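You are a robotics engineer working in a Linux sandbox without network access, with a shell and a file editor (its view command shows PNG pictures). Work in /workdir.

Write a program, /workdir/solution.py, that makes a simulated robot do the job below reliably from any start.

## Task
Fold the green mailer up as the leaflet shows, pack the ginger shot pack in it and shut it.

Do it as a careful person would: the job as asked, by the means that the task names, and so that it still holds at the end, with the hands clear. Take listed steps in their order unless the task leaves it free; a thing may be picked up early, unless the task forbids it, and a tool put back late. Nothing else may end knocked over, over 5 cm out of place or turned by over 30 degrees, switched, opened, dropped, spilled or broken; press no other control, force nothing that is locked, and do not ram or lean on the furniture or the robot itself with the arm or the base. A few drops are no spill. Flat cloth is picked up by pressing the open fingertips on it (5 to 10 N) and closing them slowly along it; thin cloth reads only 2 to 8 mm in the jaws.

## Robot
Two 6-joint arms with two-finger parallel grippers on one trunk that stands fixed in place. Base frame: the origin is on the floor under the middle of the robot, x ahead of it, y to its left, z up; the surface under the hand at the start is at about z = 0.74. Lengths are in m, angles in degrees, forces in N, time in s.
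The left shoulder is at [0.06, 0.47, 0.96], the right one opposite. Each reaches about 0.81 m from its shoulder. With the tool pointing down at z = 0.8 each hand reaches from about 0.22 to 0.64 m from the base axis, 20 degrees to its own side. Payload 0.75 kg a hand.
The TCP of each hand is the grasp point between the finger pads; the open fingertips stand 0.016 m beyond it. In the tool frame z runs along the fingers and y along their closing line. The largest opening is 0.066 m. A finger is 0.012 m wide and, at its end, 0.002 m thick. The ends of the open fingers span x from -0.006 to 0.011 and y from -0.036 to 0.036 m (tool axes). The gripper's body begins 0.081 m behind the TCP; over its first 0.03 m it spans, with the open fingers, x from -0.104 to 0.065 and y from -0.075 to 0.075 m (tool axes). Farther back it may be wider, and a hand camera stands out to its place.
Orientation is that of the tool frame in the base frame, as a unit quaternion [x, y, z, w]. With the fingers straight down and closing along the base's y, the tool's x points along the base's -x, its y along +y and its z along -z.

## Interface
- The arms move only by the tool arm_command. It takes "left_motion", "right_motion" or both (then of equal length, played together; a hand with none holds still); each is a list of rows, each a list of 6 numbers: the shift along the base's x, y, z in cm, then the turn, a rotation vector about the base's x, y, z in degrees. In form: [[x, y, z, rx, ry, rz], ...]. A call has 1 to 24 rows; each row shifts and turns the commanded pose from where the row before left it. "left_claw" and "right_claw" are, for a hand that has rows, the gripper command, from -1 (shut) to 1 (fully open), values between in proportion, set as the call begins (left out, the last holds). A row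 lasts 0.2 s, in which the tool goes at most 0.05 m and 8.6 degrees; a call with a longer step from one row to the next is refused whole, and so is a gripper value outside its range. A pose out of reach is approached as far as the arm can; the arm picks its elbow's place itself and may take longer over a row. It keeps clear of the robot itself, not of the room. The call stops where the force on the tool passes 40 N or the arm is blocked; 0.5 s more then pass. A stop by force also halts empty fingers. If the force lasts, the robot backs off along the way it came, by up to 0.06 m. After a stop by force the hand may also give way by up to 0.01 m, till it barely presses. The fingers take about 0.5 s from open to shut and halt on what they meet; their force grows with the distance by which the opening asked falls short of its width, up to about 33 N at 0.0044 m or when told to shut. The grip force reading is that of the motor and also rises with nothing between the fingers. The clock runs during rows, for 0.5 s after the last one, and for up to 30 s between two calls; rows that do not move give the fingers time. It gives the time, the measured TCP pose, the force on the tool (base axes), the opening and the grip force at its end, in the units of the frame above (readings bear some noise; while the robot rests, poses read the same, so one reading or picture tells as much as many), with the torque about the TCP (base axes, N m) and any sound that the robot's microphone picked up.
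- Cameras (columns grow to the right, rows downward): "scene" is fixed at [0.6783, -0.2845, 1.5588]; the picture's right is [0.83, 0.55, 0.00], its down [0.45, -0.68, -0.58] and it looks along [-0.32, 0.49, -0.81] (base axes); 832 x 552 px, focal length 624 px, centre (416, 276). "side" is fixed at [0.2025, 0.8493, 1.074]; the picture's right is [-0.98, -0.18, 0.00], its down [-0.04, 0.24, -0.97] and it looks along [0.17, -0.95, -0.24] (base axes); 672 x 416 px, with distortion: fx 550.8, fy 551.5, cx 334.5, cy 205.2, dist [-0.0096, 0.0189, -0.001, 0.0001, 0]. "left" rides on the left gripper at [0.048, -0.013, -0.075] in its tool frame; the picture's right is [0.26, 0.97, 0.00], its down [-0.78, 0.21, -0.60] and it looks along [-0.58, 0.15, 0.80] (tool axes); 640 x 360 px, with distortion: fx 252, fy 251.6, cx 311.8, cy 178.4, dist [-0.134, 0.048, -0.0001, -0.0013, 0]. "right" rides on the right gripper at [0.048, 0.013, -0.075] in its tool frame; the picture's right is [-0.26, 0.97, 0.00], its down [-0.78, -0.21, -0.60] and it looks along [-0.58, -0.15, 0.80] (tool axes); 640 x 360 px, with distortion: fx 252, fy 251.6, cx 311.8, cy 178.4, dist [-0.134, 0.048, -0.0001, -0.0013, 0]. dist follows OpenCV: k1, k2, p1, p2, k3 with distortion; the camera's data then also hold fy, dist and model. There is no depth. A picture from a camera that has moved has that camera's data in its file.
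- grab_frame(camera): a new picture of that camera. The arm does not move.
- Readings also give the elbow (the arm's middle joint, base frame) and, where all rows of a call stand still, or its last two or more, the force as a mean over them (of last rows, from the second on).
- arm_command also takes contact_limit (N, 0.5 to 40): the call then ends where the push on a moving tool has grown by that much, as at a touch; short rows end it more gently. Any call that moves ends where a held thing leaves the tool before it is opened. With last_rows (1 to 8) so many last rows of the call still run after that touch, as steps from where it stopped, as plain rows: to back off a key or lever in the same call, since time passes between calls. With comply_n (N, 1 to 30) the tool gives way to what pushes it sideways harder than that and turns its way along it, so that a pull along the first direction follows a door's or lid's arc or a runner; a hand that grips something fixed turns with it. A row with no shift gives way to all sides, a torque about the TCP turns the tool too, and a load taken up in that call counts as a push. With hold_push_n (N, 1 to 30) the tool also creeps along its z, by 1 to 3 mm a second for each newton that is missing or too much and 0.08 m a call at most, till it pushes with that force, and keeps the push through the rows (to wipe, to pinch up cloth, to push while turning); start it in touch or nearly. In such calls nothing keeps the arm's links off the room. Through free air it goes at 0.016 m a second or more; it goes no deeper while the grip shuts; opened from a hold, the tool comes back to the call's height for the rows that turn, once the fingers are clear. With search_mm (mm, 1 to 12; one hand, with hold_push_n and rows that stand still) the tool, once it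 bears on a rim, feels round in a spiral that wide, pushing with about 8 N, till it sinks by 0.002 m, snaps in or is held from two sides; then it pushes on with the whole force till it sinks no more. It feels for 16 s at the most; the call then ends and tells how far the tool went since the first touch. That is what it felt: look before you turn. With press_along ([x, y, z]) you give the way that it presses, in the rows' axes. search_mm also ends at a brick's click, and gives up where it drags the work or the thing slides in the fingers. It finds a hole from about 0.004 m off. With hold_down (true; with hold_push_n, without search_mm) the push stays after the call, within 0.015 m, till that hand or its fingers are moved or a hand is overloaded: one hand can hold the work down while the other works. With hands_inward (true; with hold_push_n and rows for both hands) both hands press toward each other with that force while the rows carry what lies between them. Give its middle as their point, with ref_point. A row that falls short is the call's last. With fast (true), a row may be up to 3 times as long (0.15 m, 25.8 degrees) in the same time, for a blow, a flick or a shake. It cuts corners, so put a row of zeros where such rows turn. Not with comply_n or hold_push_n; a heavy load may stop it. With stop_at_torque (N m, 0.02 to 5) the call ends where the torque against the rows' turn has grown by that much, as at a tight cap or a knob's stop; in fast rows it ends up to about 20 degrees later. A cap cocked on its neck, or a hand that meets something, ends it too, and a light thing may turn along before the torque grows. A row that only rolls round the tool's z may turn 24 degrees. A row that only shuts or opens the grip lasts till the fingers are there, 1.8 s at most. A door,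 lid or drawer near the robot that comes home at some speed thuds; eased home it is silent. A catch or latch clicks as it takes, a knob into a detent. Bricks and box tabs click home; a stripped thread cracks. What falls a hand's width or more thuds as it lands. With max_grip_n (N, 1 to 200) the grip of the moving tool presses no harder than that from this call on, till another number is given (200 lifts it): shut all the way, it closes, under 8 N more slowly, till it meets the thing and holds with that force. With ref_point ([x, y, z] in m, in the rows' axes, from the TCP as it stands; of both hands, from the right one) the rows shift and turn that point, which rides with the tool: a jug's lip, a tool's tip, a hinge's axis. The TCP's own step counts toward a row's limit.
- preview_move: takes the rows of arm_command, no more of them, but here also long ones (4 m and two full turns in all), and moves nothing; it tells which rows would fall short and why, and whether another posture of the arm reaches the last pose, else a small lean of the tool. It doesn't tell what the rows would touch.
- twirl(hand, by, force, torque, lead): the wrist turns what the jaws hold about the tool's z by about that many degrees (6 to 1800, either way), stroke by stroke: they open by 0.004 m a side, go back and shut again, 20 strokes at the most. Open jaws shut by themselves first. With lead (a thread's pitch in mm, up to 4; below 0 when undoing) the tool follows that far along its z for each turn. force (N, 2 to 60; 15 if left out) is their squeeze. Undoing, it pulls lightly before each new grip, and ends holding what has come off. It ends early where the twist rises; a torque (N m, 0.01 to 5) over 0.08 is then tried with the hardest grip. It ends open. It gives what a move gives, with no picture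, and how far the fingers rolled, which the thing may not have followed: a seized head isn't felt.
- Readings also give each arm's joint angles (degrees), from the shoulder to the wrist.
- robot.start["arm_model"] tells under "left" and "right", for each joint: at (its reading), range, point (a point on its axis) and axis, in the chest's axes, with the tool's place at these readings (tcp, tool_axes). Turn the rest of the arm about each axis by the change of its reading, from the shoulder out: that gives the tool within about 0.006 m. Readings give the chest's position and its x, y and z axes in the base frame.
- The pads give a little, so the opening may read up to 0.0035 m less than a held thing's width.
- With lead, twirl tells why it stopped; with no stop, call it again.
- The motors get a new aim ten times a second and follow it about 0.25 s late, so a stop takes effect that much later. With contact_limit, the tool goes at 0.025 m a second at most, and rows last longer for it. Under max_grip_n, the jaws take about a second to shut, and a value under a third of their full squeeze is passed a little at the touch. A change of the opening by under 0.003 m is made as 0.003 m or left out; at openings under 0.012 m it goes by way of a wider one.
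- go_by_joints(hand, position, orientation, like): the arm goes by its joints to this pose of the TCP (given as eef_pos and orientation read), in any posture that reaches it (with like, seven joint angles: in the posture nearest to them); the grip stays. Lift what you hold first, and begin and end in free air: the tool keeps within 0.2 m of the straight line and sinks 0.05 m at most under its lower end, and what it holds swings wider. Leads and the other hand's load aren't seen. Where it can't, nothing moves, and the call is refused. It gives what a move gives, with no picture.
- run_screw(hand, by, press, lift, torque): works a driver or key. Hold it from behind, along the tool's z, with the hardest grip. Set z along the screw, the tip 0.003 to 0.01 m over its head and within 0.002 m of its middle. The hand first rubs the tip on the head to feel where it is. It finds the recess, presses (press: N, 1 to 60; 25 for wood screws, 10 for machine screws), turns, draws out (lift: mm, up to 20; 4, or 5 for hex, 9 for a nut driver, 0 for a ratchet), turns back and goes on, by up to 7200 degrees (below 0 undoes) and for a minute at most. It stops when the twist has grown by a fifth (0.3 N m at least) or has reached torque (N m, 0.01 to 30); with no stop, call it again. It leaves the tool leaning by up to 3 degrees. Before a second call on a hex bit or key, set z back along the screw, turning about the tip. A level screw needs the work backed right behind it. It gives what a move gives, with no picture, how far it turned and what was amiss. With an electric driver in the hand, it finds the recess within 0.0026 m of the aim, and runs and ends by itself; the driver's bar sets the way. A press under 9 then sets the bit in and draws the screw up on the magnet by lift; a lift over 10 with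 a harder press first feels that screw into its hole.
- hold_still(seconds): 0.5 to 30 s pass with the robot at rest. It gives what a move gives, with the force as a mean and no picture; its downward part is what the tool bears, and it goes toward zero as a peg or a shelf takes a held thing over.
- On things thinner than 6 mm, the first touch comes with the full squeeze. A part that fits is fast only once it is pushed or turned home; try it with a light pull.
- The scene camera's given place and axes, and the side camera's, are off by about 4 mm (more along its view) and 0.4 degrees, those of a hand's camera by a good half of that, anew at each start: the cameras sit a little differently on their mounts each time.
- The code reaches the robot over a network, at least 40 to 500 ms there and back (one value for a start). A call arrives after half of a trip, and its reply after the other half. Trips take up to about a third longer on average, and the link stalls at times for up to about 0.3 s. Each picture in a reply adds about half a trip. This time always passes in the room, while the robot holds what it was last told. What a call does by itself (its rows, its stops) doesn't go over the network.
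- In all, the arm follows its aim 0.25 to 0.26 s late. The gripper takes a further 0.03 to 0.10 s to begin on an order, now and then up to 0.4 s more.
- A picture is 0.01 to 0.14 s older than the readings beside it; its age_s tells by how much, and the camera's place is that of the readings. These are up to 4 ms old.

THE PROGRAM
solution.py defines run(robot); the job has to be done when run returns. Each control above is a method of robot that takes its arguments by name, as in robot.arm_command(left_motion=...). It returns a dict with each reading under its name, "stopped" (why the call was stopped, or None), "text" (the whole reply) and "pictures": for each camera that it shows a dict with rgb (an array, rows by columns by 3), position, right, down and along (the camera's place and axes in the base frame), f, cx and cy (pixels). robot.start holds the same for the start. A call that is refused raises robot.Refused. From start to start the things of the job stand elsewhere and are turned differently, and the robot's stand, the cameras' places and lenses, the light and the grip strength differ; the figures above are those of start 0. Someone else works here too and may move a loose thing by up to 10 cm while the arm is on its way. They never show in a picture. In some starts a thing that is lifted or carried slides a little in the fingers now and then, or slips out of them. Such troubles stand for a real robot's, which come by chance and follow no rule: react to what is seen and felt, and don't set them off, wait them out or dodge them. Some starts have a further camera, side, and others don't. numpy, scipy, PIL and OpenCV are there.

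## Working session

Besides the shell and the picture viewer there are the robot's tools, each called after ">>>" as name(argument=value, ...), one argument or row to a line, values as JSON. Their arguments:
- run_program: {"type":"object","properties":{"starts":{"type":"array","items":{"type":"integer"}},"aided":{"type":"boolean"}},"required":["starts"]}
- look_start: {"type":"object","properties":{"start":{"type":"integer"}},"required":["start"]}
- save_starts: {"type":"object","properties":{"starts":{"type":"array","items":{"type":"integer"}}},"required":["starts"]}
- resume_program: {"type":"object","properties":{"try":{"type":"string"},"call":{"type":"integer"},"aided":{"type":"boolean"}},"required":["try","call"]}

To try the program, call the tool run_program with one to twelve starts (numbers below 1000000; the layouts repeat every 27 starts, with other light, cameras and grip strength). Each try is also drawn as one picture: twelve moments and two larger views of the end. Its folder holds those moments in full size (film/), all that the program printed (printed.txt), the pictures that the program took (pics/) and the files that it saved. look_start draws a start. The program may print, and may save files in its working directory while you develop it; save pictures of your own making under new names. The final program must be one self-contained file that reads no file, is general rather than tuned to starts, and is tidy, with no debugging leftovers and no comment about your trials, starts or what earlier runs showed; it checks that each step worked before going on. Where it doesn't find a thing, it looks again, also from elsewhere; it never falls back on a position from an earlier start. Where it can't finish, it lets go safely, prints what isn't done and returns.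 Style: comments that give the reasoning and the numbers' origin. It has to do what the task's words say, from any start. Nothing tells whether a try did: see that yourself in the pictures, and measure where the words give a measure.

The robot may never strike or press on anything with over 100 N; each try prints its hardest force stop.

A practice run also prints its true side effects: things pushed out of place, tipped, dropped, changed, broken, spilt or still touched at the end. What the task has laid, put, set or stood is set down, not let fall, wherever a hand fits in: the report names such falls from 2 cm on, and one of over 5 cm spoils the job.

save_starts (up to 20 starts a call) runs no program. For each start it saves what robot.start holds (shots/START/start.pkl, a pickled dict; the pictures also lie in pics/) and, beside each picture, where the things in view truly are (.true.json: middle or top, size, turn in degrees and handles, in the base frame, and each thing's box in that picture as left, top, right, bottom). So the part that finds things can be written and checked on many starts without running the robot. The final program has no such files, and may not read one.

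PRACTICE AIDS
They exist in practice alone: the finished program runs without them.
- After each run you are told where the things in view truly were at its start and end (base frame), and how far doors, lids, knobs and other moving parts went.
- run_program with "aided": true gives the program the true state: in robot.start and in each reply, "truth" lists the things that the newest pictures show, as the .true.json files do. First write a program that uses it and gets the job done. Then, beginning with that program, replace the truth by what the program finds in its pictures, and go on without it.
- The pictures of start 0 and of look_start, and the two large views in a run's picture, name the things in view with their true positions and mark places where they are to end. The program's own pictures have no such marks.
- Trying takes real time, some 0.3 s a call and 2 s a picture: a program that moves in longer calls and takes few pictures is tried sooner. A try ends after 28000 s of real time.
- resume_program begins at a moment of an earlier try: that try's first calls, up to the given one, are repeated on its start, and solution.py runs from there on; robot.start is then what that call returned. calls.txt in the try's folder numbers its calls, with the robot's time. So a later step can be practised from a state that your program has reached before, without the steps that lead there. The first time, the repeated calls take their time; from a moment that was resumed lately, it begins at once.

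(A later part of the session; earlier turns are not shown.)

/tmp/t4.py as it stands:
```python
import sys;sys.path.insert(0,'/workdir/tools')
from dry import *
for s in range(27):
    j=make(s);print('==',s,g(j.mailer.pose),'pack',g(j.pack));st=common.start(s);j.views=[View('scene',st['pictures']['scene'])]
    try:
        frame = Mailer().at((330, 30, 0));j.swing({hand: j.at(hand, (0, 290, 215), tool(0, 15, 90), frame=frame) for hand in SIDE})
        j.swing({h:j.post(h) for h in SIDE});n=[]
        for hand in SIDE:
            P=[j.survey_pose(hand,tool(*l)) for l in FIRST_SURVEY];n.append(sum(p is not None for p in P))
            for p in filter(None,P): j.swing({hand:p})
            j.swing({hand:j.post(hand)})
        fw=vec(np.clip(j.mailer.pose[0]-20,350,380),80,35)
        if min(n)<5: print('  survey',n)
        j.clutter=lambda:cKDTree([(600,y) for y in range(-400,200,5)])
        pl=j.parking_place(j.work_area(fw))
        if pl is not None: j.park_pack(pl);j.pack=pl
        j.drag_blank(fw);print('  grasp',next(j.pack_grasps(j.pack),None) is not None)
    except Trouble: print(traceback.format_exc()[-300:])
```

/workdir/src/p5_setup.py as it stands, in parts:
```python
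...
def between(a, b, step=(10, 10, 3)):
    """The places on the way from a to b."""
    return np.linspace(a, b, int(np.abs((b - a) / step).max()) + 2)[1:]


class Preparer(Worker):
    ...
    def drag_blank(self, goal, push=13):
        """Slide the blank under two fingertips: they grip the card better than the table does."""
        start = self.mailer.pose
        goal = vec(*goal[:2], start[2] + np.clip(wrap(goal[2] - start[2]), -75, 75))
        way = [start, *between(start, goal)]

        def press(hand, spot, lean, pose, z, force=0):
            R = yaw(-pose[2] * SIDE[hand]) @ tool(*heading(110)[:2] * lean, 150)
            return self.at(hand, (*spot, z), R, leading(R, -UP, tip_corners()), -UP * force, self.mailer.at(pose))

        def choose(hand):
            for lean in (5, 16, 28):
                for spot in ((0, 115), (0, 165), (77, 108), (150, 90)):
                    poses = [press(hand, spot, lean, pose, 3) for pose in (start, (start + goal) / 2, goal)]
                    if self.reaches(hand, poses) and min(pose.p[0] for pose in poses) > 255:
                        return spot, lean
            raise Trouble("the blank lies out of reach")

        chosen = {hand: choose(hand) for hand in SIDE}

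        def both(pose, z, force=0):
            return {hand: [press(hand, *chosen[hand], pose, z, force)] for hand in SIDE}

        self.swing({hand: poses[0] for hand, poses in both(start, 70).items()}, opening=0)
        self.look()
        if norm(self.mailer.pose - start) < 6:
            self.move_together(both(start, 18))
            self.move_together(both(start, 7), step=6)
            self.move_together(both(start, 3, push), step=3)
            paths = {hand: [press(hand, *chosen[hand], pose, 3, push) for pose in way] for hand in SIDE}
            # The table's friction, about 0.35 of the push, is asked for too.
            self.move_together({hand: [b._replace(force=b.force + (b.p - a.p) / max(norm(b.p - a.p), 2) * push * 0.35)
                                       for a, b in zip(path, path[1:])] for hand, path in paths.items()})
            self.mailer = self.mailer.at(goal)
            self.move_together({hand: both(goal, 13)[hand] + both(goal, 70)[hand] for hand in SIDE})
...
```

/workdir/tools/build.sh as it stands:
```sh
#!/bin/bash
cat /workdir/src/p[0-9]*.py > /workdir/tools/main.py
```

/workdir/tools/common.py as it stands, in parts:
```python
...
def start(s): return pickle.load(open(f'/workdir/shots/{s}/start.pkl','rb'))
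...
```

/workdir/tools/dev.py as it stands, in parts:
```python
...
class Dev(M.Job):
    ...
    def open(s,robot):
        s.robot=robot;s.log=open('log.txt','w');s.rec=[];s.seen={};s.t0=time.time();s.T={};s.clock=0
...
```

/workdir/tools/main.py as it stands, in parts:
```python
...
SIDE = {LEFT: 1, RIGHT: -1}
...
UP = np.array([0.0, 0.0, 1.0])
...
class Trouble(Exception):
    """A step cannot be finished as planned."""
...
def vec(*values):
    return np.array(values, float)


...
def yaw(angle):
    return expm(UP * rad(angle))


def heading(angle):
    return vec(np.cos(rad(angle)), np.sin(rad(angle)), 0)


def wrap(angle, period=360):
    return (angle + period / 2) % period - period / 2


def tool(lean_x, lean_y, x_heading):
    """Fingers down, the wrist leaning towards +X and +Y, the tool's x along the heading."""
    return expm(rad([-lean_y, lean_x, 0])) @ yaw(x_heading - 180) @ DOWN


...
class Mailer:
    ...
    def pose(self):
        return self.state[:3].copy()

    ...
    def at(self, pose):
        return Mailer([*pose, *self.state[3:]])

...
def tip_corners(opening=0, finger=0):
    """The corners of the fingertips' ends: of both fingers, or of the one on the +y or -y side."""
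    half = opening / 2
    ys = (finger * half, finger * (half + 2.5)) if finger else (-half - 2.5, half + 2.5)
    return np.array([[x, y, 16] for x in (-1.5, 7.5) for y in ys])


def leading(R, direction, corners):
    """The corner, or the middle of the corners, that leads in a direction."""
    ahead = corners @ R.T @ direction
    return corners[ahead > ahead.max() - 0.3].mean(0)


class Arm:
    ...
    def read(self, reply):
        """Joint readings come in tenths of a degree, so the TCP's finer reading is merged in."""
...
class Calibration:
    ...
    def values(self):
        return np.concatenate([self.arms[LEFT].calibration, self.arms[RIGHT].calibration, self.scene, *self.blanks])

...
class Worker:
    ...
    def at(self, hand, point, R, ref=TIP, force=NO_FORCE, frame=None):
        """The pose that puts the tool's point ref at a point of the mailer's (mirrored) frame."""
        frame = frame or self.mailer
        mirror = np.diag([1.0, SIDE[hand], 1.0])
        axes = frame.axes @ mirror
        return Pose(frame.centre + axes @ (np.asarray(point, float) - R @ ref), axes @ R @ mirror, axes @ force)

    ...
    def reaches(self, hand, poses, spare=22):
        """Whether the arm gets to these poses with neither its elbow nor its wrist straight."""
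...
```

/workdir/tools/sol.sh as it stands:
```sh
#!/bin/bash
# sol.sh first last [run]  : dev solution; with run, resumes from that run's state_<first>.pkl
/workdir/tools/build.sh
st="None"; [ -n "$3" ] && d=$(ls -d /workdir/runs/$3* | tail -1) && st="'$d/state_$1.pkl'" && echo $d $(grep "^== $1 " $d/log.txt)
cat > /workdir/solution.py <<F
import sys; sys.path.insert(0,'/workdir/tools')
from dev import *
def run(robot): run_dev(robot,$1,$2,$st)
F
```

```bash
cd /workdir; python3 - <<'E'
import re
p='src/p5_setup.py';s=open(p).read()
old=s[s.index("        start = self.mailer.pose\n        goal = vec(*goal[:2], start[2]"):s.index("        def both(pose, z, force=0):")]
new='''        start = self.mailer.pose
        whole = vec(*(goal - start)[:2], np.clip(wrap(goal[2] - start[2]), -75, 75))

        def press(hand, spot, lean, pose, z, force=0):
            R = yaw(-pose[2] * SIDE[hand]) @ tool(*heading(110)[:2] * lean, 150)
            return self.at(hand, (*spot, z), R, leading(R, -UP, tip_corners()), -UP * force, self.mailer.at(pose))

        def choose(hand, goal):
            for lean in (5, 16, 28):
                for spot in ((0, 115), (0, 165), (77, 108), (150, 90)):
                    poses = [press(hand, spot, lean, pose, 3) for pose in (start, (start + goal) / 2, goal)]
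                    if self.reaches(hand, poses) and min(pose.p[0] for pose in poses) > 255:
                        return spot, lean
            return None

        # Where no pair of spots stays in reach all the way, a part of the way is gone.
        for goal in (start + whole * share for share in (1, 0.6, 0.35)):
            chosen = {hand: choose(hand, goal) for hand in SIDE}
            if all(chosen.values()):
                break
        else:
            raise Trouble("the blank lies out of reach")
        way = [start, *between(start, goal)]

'''
s=s.replace(old,new);open(p,'w').write(s)
E
tools/build.sh; sed -i 's/        j.drag_blank(fw);print/        j.drag_blank(fw)\n        while norm(j.mailer.pose-fw)>5: print("  again",g(j.mailer.pose));j.drag_blank(fw)\n        print/' /tmp/t4.py; time python3 /tmp/t4.py 2>&1 | head -120
```

```text
== 0 283,94,20 pack 393,-127,5
  survey [5, 4]
PARK [ 324. -192.  -75.]
TOOK 393,-127,-175 err  w 54.0 lean 0
   drag_blank:1061 l r reach 571
  grasp True
== 1 311,12,9 pack 465,-211,86
PARK [ 468. -240. -180.]
TOOK 465,-211,-94 err  w 54.0 lean 0
   drag_blank:1061 l r reach 571
  grasp True
== 2 340,206,21 pack 368,-99,-158
PARK [ 288. -156. -210.]
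TOOK 368,-99,-158 err  w 54.0 lean 0
  grasp True
== 3 289,-12,11 pack 495,-179,-51
PARK [ 516. -192.  -90.]
TOOK 495,-179,-231 err  w 54.0 lean 0
   drag_blank:1061 l r reach 571
  grasp True
== 4 274,-63,-4 pack 568,-273,27
  survey [4, 5]
PARK None
   drag_blank:1061 l r reach 571
  grasp True
== 5 391,-25,1 pack 603,-212,-118
PARK None
  grasp True
== 6 333,93,-21 pack 421,-131,-167
  survey [5, 4]
PARK [ 420. -240. -180.]
TOOK 421,-131,-167 err  w 54.0 lean 0
   drag_blank:1061 l r reach 571
  grasp True
== 7 268,12,-37 pack 409,-276,163
PARK None
  again 317,53,6
   drag_blank:1061 l r reach 571
  grasp True
== 8 281,52,-10 pack 394,-210,71
  survey [5, 4]
PARK [ 396. -240. -180.]
TOOK 394,-210,-109 err  w 54.0 lean 0
   drag_blank:1061 l r reach 571
  grasp True
== 9 314,214,6 pack 448,-110,-9
PARK [ 516. -192.  -90.]
TOOK 448,-110,-189 err  w 54.0 lean 0
  grasp True
== 10 326,103,22 pack 427,-116,15
  survey [5, 4]
PARK [ 516. -192.  -90.]
TOOK 427,-116,-165 err  w 54.0 lean 0
   drag_blank:1061 l r reach 571
  grasp True
== 11 383,127,23 pack 661,-173,0
PARK None
  grasp True
== 12 324,113,27 pack 340,-195,172
  survey [5, 4]
PARK [ 324. -192.  -60.]
TOOK 340,-195,-188 err  w 54.0 lean 0
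   drag_blank:1061 l r reach 571
  grasp True
== 13 339,64,-12 pack 548,-167,-60
PARK None
   drag_blank:1061 l r reach 571
  grasp True
== 14 332,-45,7 pack 639,-229,-149
PARK None
   drag_blank:1061 l r reach 571
  grasp True
== 15 388,69,-28 pack 480,-217,104
PARK [ 492. -228. -105.]
TOOK 480,-217,-76 err  w 54.0 lean 0
  grasp True
== 16 362,-28,-6 pack 538,-243,-98
PARK None
   drag_blank:1061 l r reach 571
  grasp True
== 17 297,70,1 pack 436,-109,72
  survey [5, 4]
PARK [ 516. -192.  -90.]
TOOK 436,-109,-108 err  w 54.0 lean 0
   drag_blank:1061 l r reach 571
  grasp True
== 18 302,5,18 pack 485,-238,65
PARK None
   drag_blank:1061 l r reach 571
  grasp True
== 19 396,204,15 pack 509,-64,122
PARK [ 516. -204.  -90.]
TOOK 509,-64,-58 err  w 54.0 lean 18
  grasp True
== 20 356,56,22 pack 449,-194,91
PARK [ 444. -240. -180.]
TOOK 449,-194,-89 err  w 54.0 lean 0
   drag_blank:1061 l r reach 571
  grasp True
== 21 325,56,30 pack 481,-165,65
  survey [5, 4]
PARK [ 516. -192.  -90.]
TOOK 481,-165,-115 err  w 54.0 lean 0
   drag_blank:1061 l r reach 571
  grasp True
== 22 400,157,27 pack 391,-134,-171
PARK [ 324. -192.  -75.]
TOOK 391,-134,-171 err  w 54.0 lean 0
  grasp True
== 23 337,75,-8 pack 486,-222,-104
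  survey [5, 4]
PARK [ 492. -228. -105.]
TOOK 486,-222,-104 err  w 54.0 lean 0
   drag_blank:1061 l r reach 571
  grasp True
== 24 367,115,16 pack 508,-115,46
  survey [5, 4]
PARK [ 516. -192.  -90.]
TOOK 508,-115,-134 err  w 54.0 lean 8
  grasp True
real	0m25.365s
user	0m25.099s
sys	0m0.404s
```

```bash
cd /workdir; tools/sol.sh -1 99; cat solution.py
```

```text
import sys; sys.path.insert(0,'/workdir/tools')
from dev import *
def run(robot): run_dev(robot,-1,99,None)
```

>>> run_program(
  starts=[26],
  aided=true,
)

```text
start 26: the program ran to its end; ended at 961 s after 453 calls; force stops 2, the hardest at 42 N; side effects: none; picture: runs/053_start26/film.png
truly, at the start (base frame, m): green mailer middle [0.358, 0.054, 0.741], turned -93.0 degrees; ginger shot pack middle [0.537, -0.212, 0.758], turned 97.0 degrees; green mailer inside top [0.362, 0.054, 0.743], turned -93.0 degrees; kale wad middle [0.481, -0.35, 0.764], turned -85.0 degrees; pineapple cube middle [0.41, -0.375, 0.764], turned -111.0 degrees; green mailer right inner wall middle [0.35, -0.112, 0.741], turned to 0.0 degrees (shut 90.0, open 0.0); green mailer right wall top middle [0.351, -0.085, 0.741], turned to 0.0 degrees (shut 90.0, open 0.0); kale wad middle [0.477, -0.407, 0.764], turned -98.0 degrees; pineapple cube middle [0.405, -0.435, 0.764], turned -97.0 degrees; green mailer right back ear middle [0.428, -0.057, 0.741], turned to 0.0 degrees (shut 90.0, open 0.0); green mailer right outer wall middle [0.353, -0.058, 0.741], turned to 0.0 degrees (shut 90.0, open 0.0); green mailer front wall middle [0.282, 0.058, 0.741], turned to 0.0 degrees (shut 90.0, open 0.0); small chopping board middle [0.445, -0.435, 0.746], turned -90.0 degrees; green mailer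 left front ear middle [0.288, 0.165, 0.741], turned to -0.0 degrees (shut 90.0, open 0.0); green mailer right lid wing middle [0.506, -0.047, 0.741], turned to 0.0 degrees (shut 90.0, open 0.0); green mailer right front ear middle [0.278, -0.05, 0.741], turned to -0.0 degrees (shut 90.0, open 0.0)
truly, at the end (base frame, m): green mailer middle [0.422, 0.06, 0.741], turned -88.0 degrees; ginger shot pack middle [0.537, -0.212, 0.758], turned 97.0 degrees; green mailer inside top [0.426, 0.06, 0.743], turned -88.0 degrees; green mailer left lid wing middle [0.487, 0.156, 0.841], turned to 1.3 degrees (shut 90.0, open 0.0); green mailer right inner wall middle [0.424, -0.039, 0.804], turned to 15.8 degrees (shut 90.0, open 0.0); green mailer right wall top middle [0.425, -0.056, 0.783], turned to 61.9 degrees (shut 90.0, open 0.0); green mailer right lid wing middle [0.492, -0.032, 0.841], turned to 1.4 degrees (shut 90.0, open 0.0); green mailer left inner wall middle [0.417, 0.227, 0.742], turned to -0.0 degrees (shut 90.0, open 0.0); green mailer left wall top middle [0.418, 0.2, 0.742], turned to 0.2 degrees (shut 90.0, open 0.0); green mailer right outer wall middle [0.425, -0.043, 0.761], turned to 52.6 degrees (shut 90.0, open 0.0); green mailer left front ear middle [0.387, 0.146, 0.767], turned to 84.8 degrees (shut 90.0, open 0.0); green mailer left back ear middle [0.453, 0.148, 0.768], turned to 85.7 degrees (shut 90.0, open 0.0); green mailer left outer wall middle [0.419, 0.173, 0.742], turned to 0.0 degrees (shut 90.0, open 0.0); green mailer right front ear middle [0.391, -0.023, 0.767], turned to 95.5 degrees (shut 90.0, open 0.0); green mailer right back ear middle [0.458, -0.026, 0.768], turned to 85.0 degrees (shut 90.0, open 0.0); green mailer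 tuck flap middle [0.5, 0.062, 0.91], turned to 0.9 degrees (shut 90.0, open 0.0)
truly, parts that move: green mailer right inner wall turns from 90 (shut) to 0 (open) degrees: 0 at the start, -17.3 to 113.6 on the way, 15.8 at the end; green mailer right wall top turns from 90 (shut) to 0 (open) degrees: 0 at the start, -0.2 to 111.1 on the way, 61.9 at the end; green mailer right back ear turns from 90 (shut) to 0 (open) degrees: 0 at the start, -4.8 to 161.2 on the way, 85 at the end; green mailer right outer wall turns from 90 (shut) to 0 (open) degrees: 0 at the start, 0 to 91.5 on the way, 52.6 at the end; green mailer front wall turns from 90 (shut) to 0 (open) degrees: 0 at the start, 0 to 141.1 on the way, 83.6 at the end; green mailer left front ear turns from 90 (shut) to 0 (open) degrees: -0 at the start, -13.9 to 145.1 on the way, 84.8 at the end; green mailer right lid wing turns from 90 (shut) to 0 (open) degrees: 0 at the start, 0 to 2.2 on the way, 1.4 at the end; green mailer right front ear turns from 90 (shut) to 0 (open) degrees: -0 at the start, -13.9 to 163.7 on the way, 95.5 at the end
locking the right side: stopped in row 2 (right hand): the force on the tool passed its limit at 40 N (the readings are from after the stop); the commanded pose is now the measured one
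locking the right side: stopped in row 6 (right hand): the force on the tool passed its limit at 42 N (the readings are from after the stop); the commanded pose is now the measured one
```

```bash
cd /workdir; grep -v '^\.' runs/053_start26/log.txt | cut -c1-190 | head -230
```

```text
  1 find_blank:873 l(-10,280,212) e(-0,0,-3) w66/0 r(-10,300,213) e(0,-0,-2) w66/0 | 18,14,-3
  5 calibrate:897 l(-18,205,136) e(1,0,1) w66/0 r(-2,206,135) e(-0,1,0) w66/0 | 0,-8,-0
L 34 calibrate:909 358,57,-3 err -0.2,-3.4,0.1 doubt 0.012
CAL 12 misfit 0.67 off 0.4,3.6,-0.1 
   left -1.0,-0.5,0.1,4.1,-1.6,-1.0 m -0.2,-1.3,-0.0 b -3.7,5.3,0.7 
   right 0.8,0.2,-0.3,-1.9,0.1,-1.0 m 0.2,0.4,0.5 b 0.1,2.7,-0.5
PACK 537,-207,-83 err -0.4,1.4,-0.3
PARK None
  35 drag_blank:1050 l(5,111,70) e(1,-2,-1) w0/22 r(4,115,70) e(-0,2,-0) w0/23 | -0,0,0
L 38 drag_blank:1051 359,58,-3 err -0.2,-0.2,0.1 doubt 0.003
  42 drag_blank:1058 l(-74,112,4) e(2,1,1) w0/22 r(64,70,4) e(-0,3,1) w0/22 | -10,18,32
  43 drag_blank:1061 l(1,111,71) e(-1,0,1) w0/22 r(6,116,75) e(2,1,5) w0/23 | -5,-1,-5
L 47 drag_blank:1063 347,76,30 err 0.3,0.7,0.0 doubt 0.006
PACK 537,-207,-84 err -0.4,1.1,-1.0
PARK None
  48 calibrate:897 l(94,184,135) e(1,1,-0) w66/0 r(-111,173,135) e(-0,0,0) w66/0 | 0,1,0
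L 86 calibrate:909 347,75,30 err 1.0,1.7,-0.0 doubt 0.006
CAL 29 misfit 0.70 off 0.7,1.7,-0.0 
   left -1.1,0.3,-0.6,4.2,-1.5,-1.4 m -0.1,-1.9,-1.0 b -5.2,4.6,2.4 
   right 0.8,0.3,-0.3,-2.0,0.0,-1.0 m 0.7,-0.1,0.2 b -0.1,2.2,0.2
== 0 call 86 clock 178 real 127
L 94 hold_down:1184 347,74,30 err 0.3,0.4,0.0 doubt 0.004
L 101 fold_front:1209 347,75,30 err 0.2,0.1,0.0 doubt 0.002
  107 lift:1134 r(-58,36,28) e(0,6,-7) w66/0 | 3,-1,2 front=28
  108 lift:1135 r(-79,32,15) e(-2,2,-3) w66/0 | 3,-1,2 front=9
L 112 raise_edge:1200 350,75,31 err 0.2,-0.2,0.1 doubt 0.002 front=9/9
  113 fold_front:1212 l(22,-10,6) e(1,1,0) w0/23 | 0,-0,0
  117 fold_front:1216 r(-15,25,31) e(-4,-2,-1) w27/3 | 0,-0,0 front=139 Lfe=-8 Rfe=-8
  119 fold_front:1219 r(-36,25,43) e(-1,-1,-1) w26/0 | 0,-0,0 front=100 Lfe=-1 Rfe=-1
  120 fold_front:1220 r(-48,26,46) e(0,-0,0) w26/0 | 0,-0,0 front=83
  122 lift_off:1190 l(49,31,87) e(-1,1,1) w0/23 | -2,3,-0
L 128 attempt:1599 347,76,31 err 0.1,0.1,-0.0 doubt 0.007 front=83/83
== 1 call 128 clock 272 real 206
  129 enter:810 l(99,180,135) e(2,-0,0) w66/0 | 0,0,-0
L 135 hold_down:1184 347,77,31 err -0.2,-0.9,0.1 doubt 0.014
L 141 start_back:1229 347,77,31 err -0.2,-0.6,0.1 doubt 0.012
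  147 lift:1134 l(136,70,66) e(-7,-4,-1) w66/0 | -1,-1,0
L 152 raise_edge:1200 347,76,31 err -0.5,-0.5,0.1 doubt 0.002 back=-0/0
  158 lift:1134 l(140,75,65) e(-3,1,-2) w66/0 | -3,-1,0 back=19 lid=14 Lwing=7
  159 lift:1135 l(169,73,27) e(-0,-1,1) w66/0 | -3,-1,0 back=3 lid=-1 Lwing=0
L 163 raise_edge:1200 346,74,31 err -0.7,-0.4,0.2 doubt 0.002 back=2/3
  164 get_under:1157 l(174,74,39) e(-0,-0,1) w66/0 | -1,-0,0
  167 start_back:1234 l(25,89,124) e(-0,1,-1) w66/1 | -2,-0,1 back=80 lid=10 Lwing=3
  168 start_back:1238 l(94,80,108) e(1,1,-2) w66/0 | -2,-0,1 back=54 lid=4
  169 start_back:1239 l(140,75,84) e(-0,0,-0) w66/0 | -2,-0,1 back=36 lid=1
L 176 attempt:1599 343,72,32 err -0.1,-0.0,-0.1 doubt 0.012 back=36/36
== 2 call 176 clock 362 real 292
  177 enter:810 r(-120,168,135) e(-2,-1,-0) w0/23 | -0,-0,-0
L 181 hold_down:1184 343,72,32 err -0.2,-0.3,-0.2 doubt 0.072
L 187 fold_back:1246 343,72,32 err -0.0,-0.1,-0.1 doubt 0.090
  195 fold_back:1254 l(27,6,30) e(4,-2,9) w0/20 | -0,-0,-0 back=138 Lbe=-3 Rbe=-3
  197 fold_back:1257 l(32,6,33) e(3,-1,4) w0/21 | -1,-0,0 back=129
  198 fold_back:1258 l(92,191,109) e(2,1,-1) w0/20 | -1,0,0 back=80
L 204 attempt:1599 342,71,32 err 0.1,-0.1,-0.0 doubt 0.009 back=81/80
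== 3 call 204 clock 427 real 351
  205 enter:810 r(-118,170,134) e(-1,1,-1) w40/0 | 0,-0,-0
L 209 pinch_front:1269 341,71,32 err 0.4,-0.4,0.1 doubt 0.040
  211 pinch_front:1271 r(-53,26,16) e(-1,1,-0) w2/29 | -0,-1,0 front=89
  212 carry:1291 r(-51,24,18) e(1,-1,2) w2/29 | 2,1,-0
  214 release_front:1279 r(-50,23,18) e(3,-1,2) w40/0 | 2,1,0 front=84 back=78
L 221 bring:1585 417,51,0 err 0.3,-0.5,0.1 doubt 0.002
  222 enter:810 r(-9,207,136) e(1,2,1) w0/22 | 0,-0,0
L 226 hold_down:1184 417,51,0 err 0.1,-0.1,0.1 doubt 0.003
L 232 fold_ears:1325 417,51,0 err -0.1,-0.4,0.1 doubt 0.039
  237 push_ear:1315 l(30,115,19) e(0,-2,1) w0/23 | -0,-0,0 back=86 Lbe=47
  238 push_ear:1319 l(48,127,15) e(-0,-0,-1) w0/22 | -0,-0,0 Lbe=22
  241 push_ear:1313 l(87,159,59) e(-0,0,-1) w0/23 | -0,-0,0 back=80
  244 push_ear:1315 l(31,57,22) e(0,-0,2) w0/23 | -0,-0,0 back=73 Lbe=146
  246 push_ear:1319 l(23,104,21) e(0,-0,1) w0/23 | -0,-0,0 Lbe=86
  251 push_ear:1315 l(-23,64,17) e(-2,-1,0) w0/23 | 0,-0,0 front=79 Lfe=144
  253 push_ear:1319 l(-17,104,12) e(1,1,-1) w0/23 | 0,-0,0 Lfe=85
  256 lift_off:1190 r(-8,127,86) e(0,-0,1) w0/23 | -1,-2,-0
L 261 attempt:1599 416,49,-0 err 0.1,-0.2,-0.1 doubt 0.002 Lbe=82/86 Lfe=82/85
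== 4 call 261 clock 551 real 461
  262 enter:810 l(-11,205,134) e(-1,0,-1) w0/23 | 0,-0,-0
L 266 hold_down:1184 416,49,-0 err -0.0,-0.5,-0.1 doubt 0.004 Lbe=80/86 Lfe=77/85
L 272 fold_ears:1325 416,49,-0 err -0.0,-0.2,-0.1 doubt 0.010 Lbe=79/86 Lfe=77/85
  277 push_ear:1315 r(31,114,20) e(-0,-2,2) w0/22 | -0,-0,-0 back=88 Rbe=47
  278 push_ear:1319 r(50,127,16) e(0,-1,-0) w0/22 | -0,-0,-0 back=81 Rbe=22
  284 push_ear:1315 r(33,58,20) e(0,0,0) w0/22 | 0,-0,-0 back=73 Rbe=150
  286 push_ear:1319 r(25,103,22) e(1,-2,2) w0/22 | 0,-0,0 Rbe=88
  291 push_ear:1315 r(-25,65,17) e(-2,1,-0) w0/22 | 0,-0,0 Rfe=148
  293 push_ear:1319 r(-20,105,14) e(-0,2,1) w0/22 | 0,-0,0 front=76 Rfe=87
L 301 attempt:1599 415,50,0 err 0.1,-0.5,0.0 doubt 0.002 Lbe=81/86 Lfe=79/85 Rbe=88/88 Rfe=88/87
== 5 call 301 clock 643 real 547
L 306 pinch_front:1269 415,50,0 err 0.1,-0.2,0.0 doubt 0.015 Lbe=81/86 Lfe=86/85 Rbe=89/88 Rfe=92/87
  308 pinch_front:1271 l(-53,44,17) e(-0,0,1) w2/29 | 0,-0,-0 front=90
L 312 fold_side:1431 416,50,-0 err -0.2,-0.1,0.1 doubt 0.006 Lbe=86/86 Lfe=86/85 Rbe=90/88 Rfe=91/87
  314 enter:811 r(93,100,105) e(-2,-0,0) w0/23 | 1,1,1 back=77
  315 square_back:1342 r(54,100,107) e(2,-0,2) w0/23 | 0,1,0 back=93 Rwing=2
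  316 square_back:1343 r(86,170,106) e(1,-0,1) w0/22 | 1,1,0 back=81
  325 curl_side:1358 r(-8,123,53) e(-2,-2,-1) w66/0 | 1,1,1 Rtop=4 Rinner=16
L 333 fold_side:1438 417,52,1 err 0.2,-0.9,0.2 doubt 0.006 Lfe=86/85 Rbe=92/88 Rfe=88/87 Rtop=15/4 Rinner=4/16
  334 enter:810 r(-11,204,136) e(1,-1,1) w66/0 | 0,-1,0
  338 raise_side:1384 r(2,105,29) e(1,0,-0) w66/1 | 0,-1,0 Router=15 Rtop=9
  339 raise_side:1385 r(0,61,55) e(2,0,1) w66/0 | 0,-0,0 Rfe=90 Router=90 Rtop=6
  341 raise_side:1388 r(-1,91,49) e(-1,-0,0) w66/0 | 0,-0,0 Rfe=87 Router=51
L 347 fold_side:1442 417,54,1 err -0.4,-2.0,0.1 doubt 0.008 Lfe=86/85 Rbe=91/88 Rfe=87/87 Router=53/51 Rtop=14/6 Rinner=4/18
  350 roll_side:1397 r(-2,153,54) e(-1,1,-3) w50/0 | -0,-2,0 Router=57
  351 roll_side:1398 r(0,101,66) e(-1,-2,-0) w50/0 | -0,-2,0 Rfe=90 Router=90 Rtop=11 Rinner=22
  352 roll_side:1399 r(1,83,47) e(0,0,2) w50/0 | -0,-2,0 Rbe=91 Rtop=46 Rinner=40
  353 roll_side:1401 r(-0,73,40) e(0,-1,3) w44/0 | -0,-2,0 Rtop=58 Rinner=43
  354 roll_side:1401 r(1,70,28) e(1,-0,3) w44/0 | -0,-2,0 Rtop=66 Rinner=55
  355 roll_side:1401 r(2,74,18) e(2,-0,3) w35/1 | 0,-1,0 Rtop=72 Rinner=70
  356 roll_side:1401 r(1,78,14) e(1,-0,3) w27/0 | 1,0,1 Router=88 Rinner=84
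  357 latch_side:1410 r(0,77,9) e(0,-0,2) w27/1 | 1,0,1 Rtop=75
  358 latch_side:1412 r(3,84,8) e(3,5,1) w9/17 | 3,2,2 Router=90 Rtop=69 Rinner=111
  359 latch_side:1414 r(0,85,9) e(0,3,-2) w9/18 | 1,-0,1 Rtop=66 Rinner=114
  360 latch_side:1418 r(-1,86,10) e(-1,1,-2) w8/16 | 1,-1,0 Rtop=69 Rinner=111
  363 latch_side:1421 r(-1,83,14) e(-1,-2,2) w30/0 | 1,-0,0 Rtop=62 Rinner=99
  364 latch_side:1422 r(-0,86,77) e(-0,1,0) w30/0 | 1,-1,0 Rbe=87 Rfe=87 Router=52 Rtop=41 Rinner=66
  366 release_front:1279 l(-54,41,15) e(0,1,-1) w40/0 | 0,-2,-0 front=84
L 372 attempt:1599 417,53,0 err 0.2,-0.9,0.1 doubt 0.004 Lfe=85/85 Router=61/52 Rtop=82/41 Rinner=98/66
L 378 pinch_front:1269 418,54,0 err 0.1,-1.9,-0.0 doubt 0.033 Lfe=86/85 Router=48/52 Rtop=81/41 Rinner=98/66
  380 pinch_front:1271 l(-52,44,15) e(0,0,-1) w2/29 | 1,-4,-0 front=89
L 384 fold_side:1431 418,52,-0 err -0.3,-1.8,0.2 doubt 0.008 Lfe=86/85 Router=48/52 Rtop=81/41 Rinner=98/66
  387 square_back:1342 r(55,100,108) e(3,0,3) w0/22 | -0,-2,0 back=93
  388 square_back:1343 r(88,169,106) e(3,-1,1) w0/23 | -0,-2,0 back=81
  395 roll_side:1399 r(4,78,62) e(3,-4,16) w50/0 | 2,1,2 Rbe=111 Router=62 Rtop=95 Rinner=15
  396 roll_side:1401 r(5,68,61) e(5,-6,24) w43/0 | 2,1,2 back=84 Rbe=139 Rfe=100 Router=77 Rtop=99 Rinner=3
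  397 roll_side:1401 r(5,60,57) e(5,-10,31) w44/0 | 2,1,2 back=88 Rbe=157 Rfe=89 Router=84 Rinner=0
  398 roll_side:1401 r(5,59,54) e(5,-14,38) w36/0 | 2,1,2 Rbe=160 Router=89 Rinner=-3
  STOP 399 roll_side:1401 stopped in row 2 (right hand): the force on the tool passed its limit at 40 N (the readings are from after the stop); the commanded pose is now the measured one
TROUBLE 399 Trouble('stopped in row 2 (right hand): the force on the tool passed its limit at 40 N (the readings are from after the stop); the commanded pose is now the measured one')
  400 back_off:1570 l(-50,47,15) e(3,2,-1) w2/29 | 4,1,2 Rbe=152 Rtop=84 Rinner=12
  401 back_off:1571 l(-48,44,17) e(5,-0,1) w27/0 | 4,1,2 front=85 back=84 Rbe=145 Rtop=80 Rinner=17
  402 back_off:1573 l(-46,64,103) e(7,-4,11) w27/0 | 4,1,2 Rbe=141 Rtop=78 Rinner=19
  404 back_off:1571 r(7,59,57) e(1,-2,4) w55/0 | 4,1,2 back=78 Rbe=114 Rfe=87 Router=77 Rtop=82
  405 back_off:1573 r(-8,73,125) e(-1,2,-6) w55/0 | 3,5,1 Rbe=94 Router=52 Rtop=56 Rinner=24
  406 leave:814 l(-3,199,147) e(8,-5,12) w27/0 r(-10,206,133) e(-1,1,-2) w55/0 | 3,5,1
L 410 attempt:1599 421,58,1 err 0.1,-1.2,0.2 doubt 0.005 Lfe=86/85 Rbe=89/94 Router=48/52 Rtop=80/56 Rinner=98/24
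  411 enter:810 l(-6,207,135) e(1,2,-0) w40/0 | 0,-1,0
L 415 pinch_front:1269 421,59,1 err 0.1,-1.7,0.1 doubt 0.025 Lfe=87/85 Rbe=89/94 Router=49/52 Rtop=80/56 Rinner=98/24
  417 pinch_front:1271 l(-56,46,15) e(-3,2,-1) w2/30 | -2,-2,0 front=90
L 421 fold_side:1431 418,59,1 err -0.1,-1.4,0.2 doubt 0.009 Lfe=87/85 Rbe=89/94 Router=49/52 Rtop=79/56 Rinner=98/24
  422 enter:810 r(-12,205,134) e(0,0,-1) w0/22 | -0,-1,0
  424 square_back:1342 r(53,101,107) e(1,1,2) w0/23 | -1,-1,0 back=92
  425 square_back:1343 r(83,169,105) e(-2,-1,0) w0/22 | -0,-1,-0 back=81
  431 roll_side:1398 r(0,100,66) e(-1,-2,0) w50/0 | -0,-2,-0 Router=57 Rinner=30
  432 roll_side:1399 r(4,77,60) e(3,-5,15) w50/0 | 1,0,1 Rbe=108 Rfe=91 Router=64 Rtop=111 Rinner=-7
  433 roll_side:1401 r(5,67,61) e(5,-7,23) w44/0 | 2,1,1 Rbe=120 Rfe=134 Router=80 Rtop=109 Rinner=-17
  434 roll_side:1401 r(5,63,56) e(5,-7,30) w45/2 | 2,1,1 Rbe=124 Rfe=141
  435 roll_side:1401 r(6,62,53) e(5,-11,37) w36/2 | 2,2,1 back=83 Rbe=136 Rfe=157 Router=86 Rtop=103 Rinner=-14
  436 roll_side:1401 r(6,63,52) e(5,-15,40) w27/1 | 2,2,2 Rbe=149 Rfe=164 Router=90 Rtop=100 Rinner=-11
  437 latch_side:1410 r(6,62,51) e(5,-14,44) w28/2 | 2,2,2 back=86
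  438 latch_side:1412 r(10,69,51) e(9,-9,44) w0/20 | 4,3,2 back=88 Rbe=161 Rfe=115 Rtop=95 Rinner=-3
  439 latch_side:1414 r(9,70,51) e(9,-11,40) w0/20 | 4,3,2 Rbe=158 Rfe=96
  440 latch_side:1418 r(10,71,51) e(9,-13,38) w0/20 | 4,3,2
  441 latch_side:1419 r(10,69,51) e(9,-15,39) w10/0 | 4,3,2 back=84 Rbe=144 Router=86 Rtop=99
  STOP 442 latch_side:1420 stopped in row 6 (right hand): the force on the tool passed its limit at 42 N (the readings are from after the stop); the commanded pose is now the measured one
TROUBLE 442 Trouble('stopped in row 6 (right hand): the force on the tool passed its limit at 42 N (the readings are from after the stop); the commanded pose is now the measured one')
  443 back_off:1570 l(-49,49,16) e(1,5,-0) w2/29 | 6,3,2 Rtop=90 Rinner=8
  444 back_off:1571 l(-48,48,17) e(2,4,1) w27/0 | 6,3,2 front=84 Rbe=117 Rtop=85 Rinner=13
  445 back_off:1573 l(-44,66,100) e(5,-2,8) w27/0 | 6,3,2 back=82 Rbe=106
  446 back_off:1570 r(11,69,53) e(2,0,1) w10/1 | 6,3,2 Rbe=103
  447 back_off:1571 r(12,67,54) e(2,-2,2) w35/0 | 6,2,2 Rbe=86 Router=75 Rinner=18
  448 back_off:1573 r(-6,75,127) e(-0,2,-3) w35/0 | 5,3,1 Router=53 Rtop=62 Rinner=16
  449 leave:814 l(-1,200,146) e(6,-5,11) w27/0 r(-12,205,131) e(0,0,-4) w35/0 | 5,3,1
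  450 leave:815 l(-11,200,138) e(-2,-6,3) w66/0 r(-13,205,135) e(-1,-0,-0) w66/0 | 5,3,1
L 453 attempt:1599 422,63,1 err 0.6,-1.3,0.1 doubt 0.004 Lfe=87/85 Rbe=89/85 Rfe=89/96 Router=50/53 Rtop=80/62 Rinner=98/16
Traceback (most recent call last):
  File "/workdir/tools/dev.py", line 96, in run_dev
    if first<=i<=last: j.stage=st[0];j.mark(i);j.attempt(*st)
                                               ~~~~~~~~~^^^^^
  File "/workdir/tools/main.py", line 1601, in attempt
    raise Trouble(f"{what} did not succeed")
main.Trouble: locking the right side did not succeed

== end call 453 clock 959 real 881
```

```bash
cd /workdir; sed -n '/^  31[0-9] /,/^L 372/p;' runs/053_start26/log.txt | cut -c1-170; grep -n "def " tools/seq.py; sed -n '/^def curl/,/^def pack/p' tools/seq.py | head -90
```

```text
  314 enter:811 r(93,100,105) e(-2,-0,0) w0/23 | 1,1,1 back=77
  315 square_back:1342 r(54,100,107) e(2,-0,2) w0/23 | 0,1,0 back=93 Rwing=2
  316 square_back:1343 r(86,170,106) e(1,-0,1) w0/22 | 1,1,0 back=81
. 317 leave:814 r(-9,206,133) e(1,1,-2) w0/22 | 1,1,0
. 318 leave:815 r(-7,204,138) e(2,-1,3) w66/0 | 1,1,0
. 319 curl_side:1351 r(-10,204,134) e(-1,-1,-1) w66/0 | 1,1,0
. 320 catch:1118 r(-6,177,53) e(0,-0,1) w66/0 | 1,1,0
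. 321 catch:1119 r(-4,175,22) e(1,0,0) w66/0 | 1,1,0
. 322 catch:1120 r(-8,170,10) e(-2,1,-1) w66/0 | 1,1,0
. 323 catch:1121 r(-7,167,6) e(-1,3,0) w66/0 | 1,1,0
. 324 catch:1122 r(-7,156,6) e(-1,0,0) w66/0 | 1,1,0
  325 curl_side:1358 r(-8,123,53) e(-2,-2,-1) w66/0 | 1,1,1 Rtop=4 Rinner=16
. 327 curl_side:1362 r(-6,161,33) e(-0,-1,1) w66/0 | 1,1,1
. 328 curl_side:1363 r(-6,172,83) e(0,-0,-0) w66/0 | 1,1,1
. 329 leave:814 r(-9,206,134) e(-0,1,-1) w66/0 | 1,1,1
. 330 leave:815 r(-8,206,136) e(1,1,1) w66/0 | 1,1,1
L 333 fold_side:1438 417,52,1 err 0.2,-0.9,0.2 doubt 0.006 Lfe=86/85 Rbe=92/88 Rfe=88/87 Rtop=15/4 Rinner=4/16
  334 enter:810 r(-11,204,136) e(1,-1,1) w66/0 | 0,-1,0
. 335 enter:811 r(-3,175,41) e(-3,-0,-2) w66/0 | 0,-1,0
. 336 raise_side:1382 r(-0,171,27) e(-0,1,0) w66/0 | 0,-1,0
. 337 raise_side:1383 r(0,165,21) e(0,0,-0) w66/0 | 0,-1,0
  338 raise_side:1384 r(2,105,29) e(1,0,-0) w66/1 | 0,-1,0 Router=15 Rtop=9
  339 raise_side:1385 r(0,61,55) e(2,0,1) w66/0 | 0,-0,0 Rfe=90 Router=90 Rtop=6
  341 raise_side:1388 r(-1,91,49) e(-1,-0,0) w66/0 | 0,-0,0 Rfe=87 Router=51
. 342 raise_side:1389 r(2,190,98) e(2,1,2) w66/0 | 0,-0,0
. 343 leave:814 r(-11,206,135) e(1,1,-0) w66/0 | 0,-0,0
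. 344 leave:815 r(-13,203,134) e(-1,-1,-1) w66/0 | 0,-0,0
L 347 fold_side:1442 417,54,1 err -0.4,-2.0,0.1 doubt 0.008 Lfe=86/85 Rbe=91/88 Rfe=87/87 Router=53/51 Rtop=14/6 Rinner=4/18
. 348 enter:810 r(-11,205,136) e(1,-0,1) w50/0 | -0,-2,0
. 349 enter:811 r(-5,215,52) e(-1,0,1) w50/0 | -0,-2,0
  350 roll_side:1397 r(-2,153,54) e(-1,1,-3) w50/0 | -0,-2,0 Router=57
  351 roll_side:1398 r(0,101,66) e(-1,-2,-0) w50/0 | -0,-2,0 Rfe=90 Router=90 Rtop=11 Rinner=22
  352 roll_side:1399 r(1,83,47) e(0,0,2) w50/0 | -0,-2,0 Rbe=91 Rtop=46 Rinner=40
  353 roll_side:1401 r(-0,73,40) e(0,-1,3) w44/0 | -0,-2,0 Rtop=58 Rinner=43
  354 roll_side:1401 r(1,70,28) e(1,-0,3) w44/0 | -0,-2,0 Rtop=66 Rinner=55
  355 roll_side:1401 r(2,74,18) e(2,-0,3) w35/1 | 0,-1,0 Rtop=72 Rinner=70
  356 roll_side:1401 r(1,78,14) e(1,-0,3) w27/0 | 1,0,1 Router=88 Rinner=84
  357 latch_side:1410 r(0,77,9) e(0,-0,2) w27/1 | 1,0,1 Rtop=75
  358 latch_side:1412 r(3,84,8) e(3,5,1) w9/17 | 3,2,2 Router=90 Rtop=69 Rinner=111
  359 latch_side:1414 r(0,85,9) e(0,3,-2) w9/18 | 1,-0,1 Rtop=66 Rinner=114
  360 latch_side:1418 r(-1,86,10) e(-1,1,-2) w8/16 | 1,-1,0 Rtop=69 Rinner=111
. 361 latch_side:1419 r(0,86,11) e(0,1,-1) w9/8 | 1,-0,0
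. 362 latch_side:1420 r(1,86,8) e(1,-0,2) w9/3 | 1,-0,1
  363 latch_side:1421 r(-1,83,14) e(-1,-2,2) w30/0 | 1,-0,0 Rtop=62 Rinner=99
  364 latch_side:1422 r(-0,86,77) e(-0,1,0) w30/0 | 1,-1,0 Rbe=87 Rfe=87 Router=52 Rtop=41 Rinner=66
. 365 release_front:1278 l(-53,42,17) e(2,2,1) w2/29 | 1,-2,-0
  366 release_front:1279 l(-54,41,15) e(0,1,-1) w40/0 | 0,-2,-0 front=84
. 367 lift_off:1190 l(-62,60,91) e(0,-0,0) w40/0 | 1,-2,-0
. 368 leave:814 l(-7,205,135) e(0,-0,-0) w40/0 r(-13,204,134) e(0,-1,-1) w30/0 | 0,-2,-0
. 369 leave:815 l(-7,205,135) e(1,0,-0) w66/0 r(-12,205,134) e(1,0,-1) w66/0 | 0,-2,-0
L 372 attempt:1599 417,53,0 err 0.2,-0.9,0.1 doubt 0.004 Lfe=85/85 Router=61/52 Rtop=82/41 Rinner=98/66
2:def support(R,d,C):
5:def hold(b,h,X,Y,R=None,force=12):
10:def unhold(b,h,back=(0,0,70),R2=None):
14:def swing(pivot,out,a,flat):
18:def truth(b,k,guess):
22:def shift(b,h,v,tag=None,**k):
24:def give(b,h,F):
27:def catch(b,h,e,d,R,N):
38:def tool(az,lean,xaz): return ori2(az,lean,xaz)
39:def lerp(a,table):
41:def lean_on(b,h,F):
45:    def __init__(s,b,h,name,piv,out,e,d,T): s.b,s.h,s.name,s.piv,s.out,s.e,s.d,s.T=b,h,name,A([*piv,1.4]),unit(out),A([*e,0.]),unit(d),T
46:    def lift(s,R,top,N,turn=.55):
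48:        def at(a,k=1,gap=0):
52:    def at(s,a,R,w,k=0,gap=0,depth=15,side=0):
58:    def push(s,table,w,stops):
61:        def at(a,k=0,gap=0): tx,ty,xaz,depth,side=lerp(a,table);return s.at(a,ori(tx,ty,xaz),w,k,gap,depth,side)
65:    def run(s,stops,k=0,gap=0,step=10):
69:def drag(b,c,th,X=0,Y=120,force=13,R=ori2(115,18,115)):
79:def front_wall(b):
86:def straddle(b,h,X,Y,R,force=15):
91:def back_wall(b):
99:def back_wall2(b):
107:def carry(b,h,c,th,Y=25,R=ori(0,12,270)):
113:def ear(b,h,fb,table,stops,wait=5):
116:    def at(g,gap=0,F=0):
126:def ears(b,h):
134:def side_curl(b,h,N=6):
136:    def at(a,N,T=1.5,gap=0):
140:def jaw(b,h,w,y,z,tx,ty,F=(0,0),xaz=180):
143:def side_up(b,h):
154:def heard(b): return '' if b.dry else str(b.last.get('heard',''))
155:def side_roll(b,h):
157:    def inner(y,z,F=(0,0),xaz=0,lean=27): return b.wp(h,[0,y,z],ori(-9,lean,xaz),[3,w/2+1,16],F=(0,*F))
166:def latch(b,h,z=7):
177:def pinch_front(b,h,Y=44,R=ori(0,20,270),force=15):
180:def unpinch(b,h,back=(-15,30,75)):
182:def square_back(b,h):
185:def side(b,h): side_curl(b,h);side_up(b,h);side_roll(b,h);latch(b,h)
186:def pack(b,N=10):
196:def side_tool(lean=65,tx=0,up=1): return expm(rad([0,0,tx]))@ori(0,lean,90 if up else 270)
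197:def top_hold(b,h,Y=-8,force=15):
201:def top_off(b,h):
203:def wing(b,h,z=118):
211:def let_go(b,h,w=30,out=75):
213:def lidM(a): return expm([0,-rad(a),0])
215:def tuck(b,h,Y=0,w=34):
222:def stop(b,h,Y=0):
225:def shut(b,h,Y=0,w=34):
227:    def at(a,lean,F=5,s=92,n=26):
231:    def on(a,w,lean,s=72,F=(0,0),lift=0):
```

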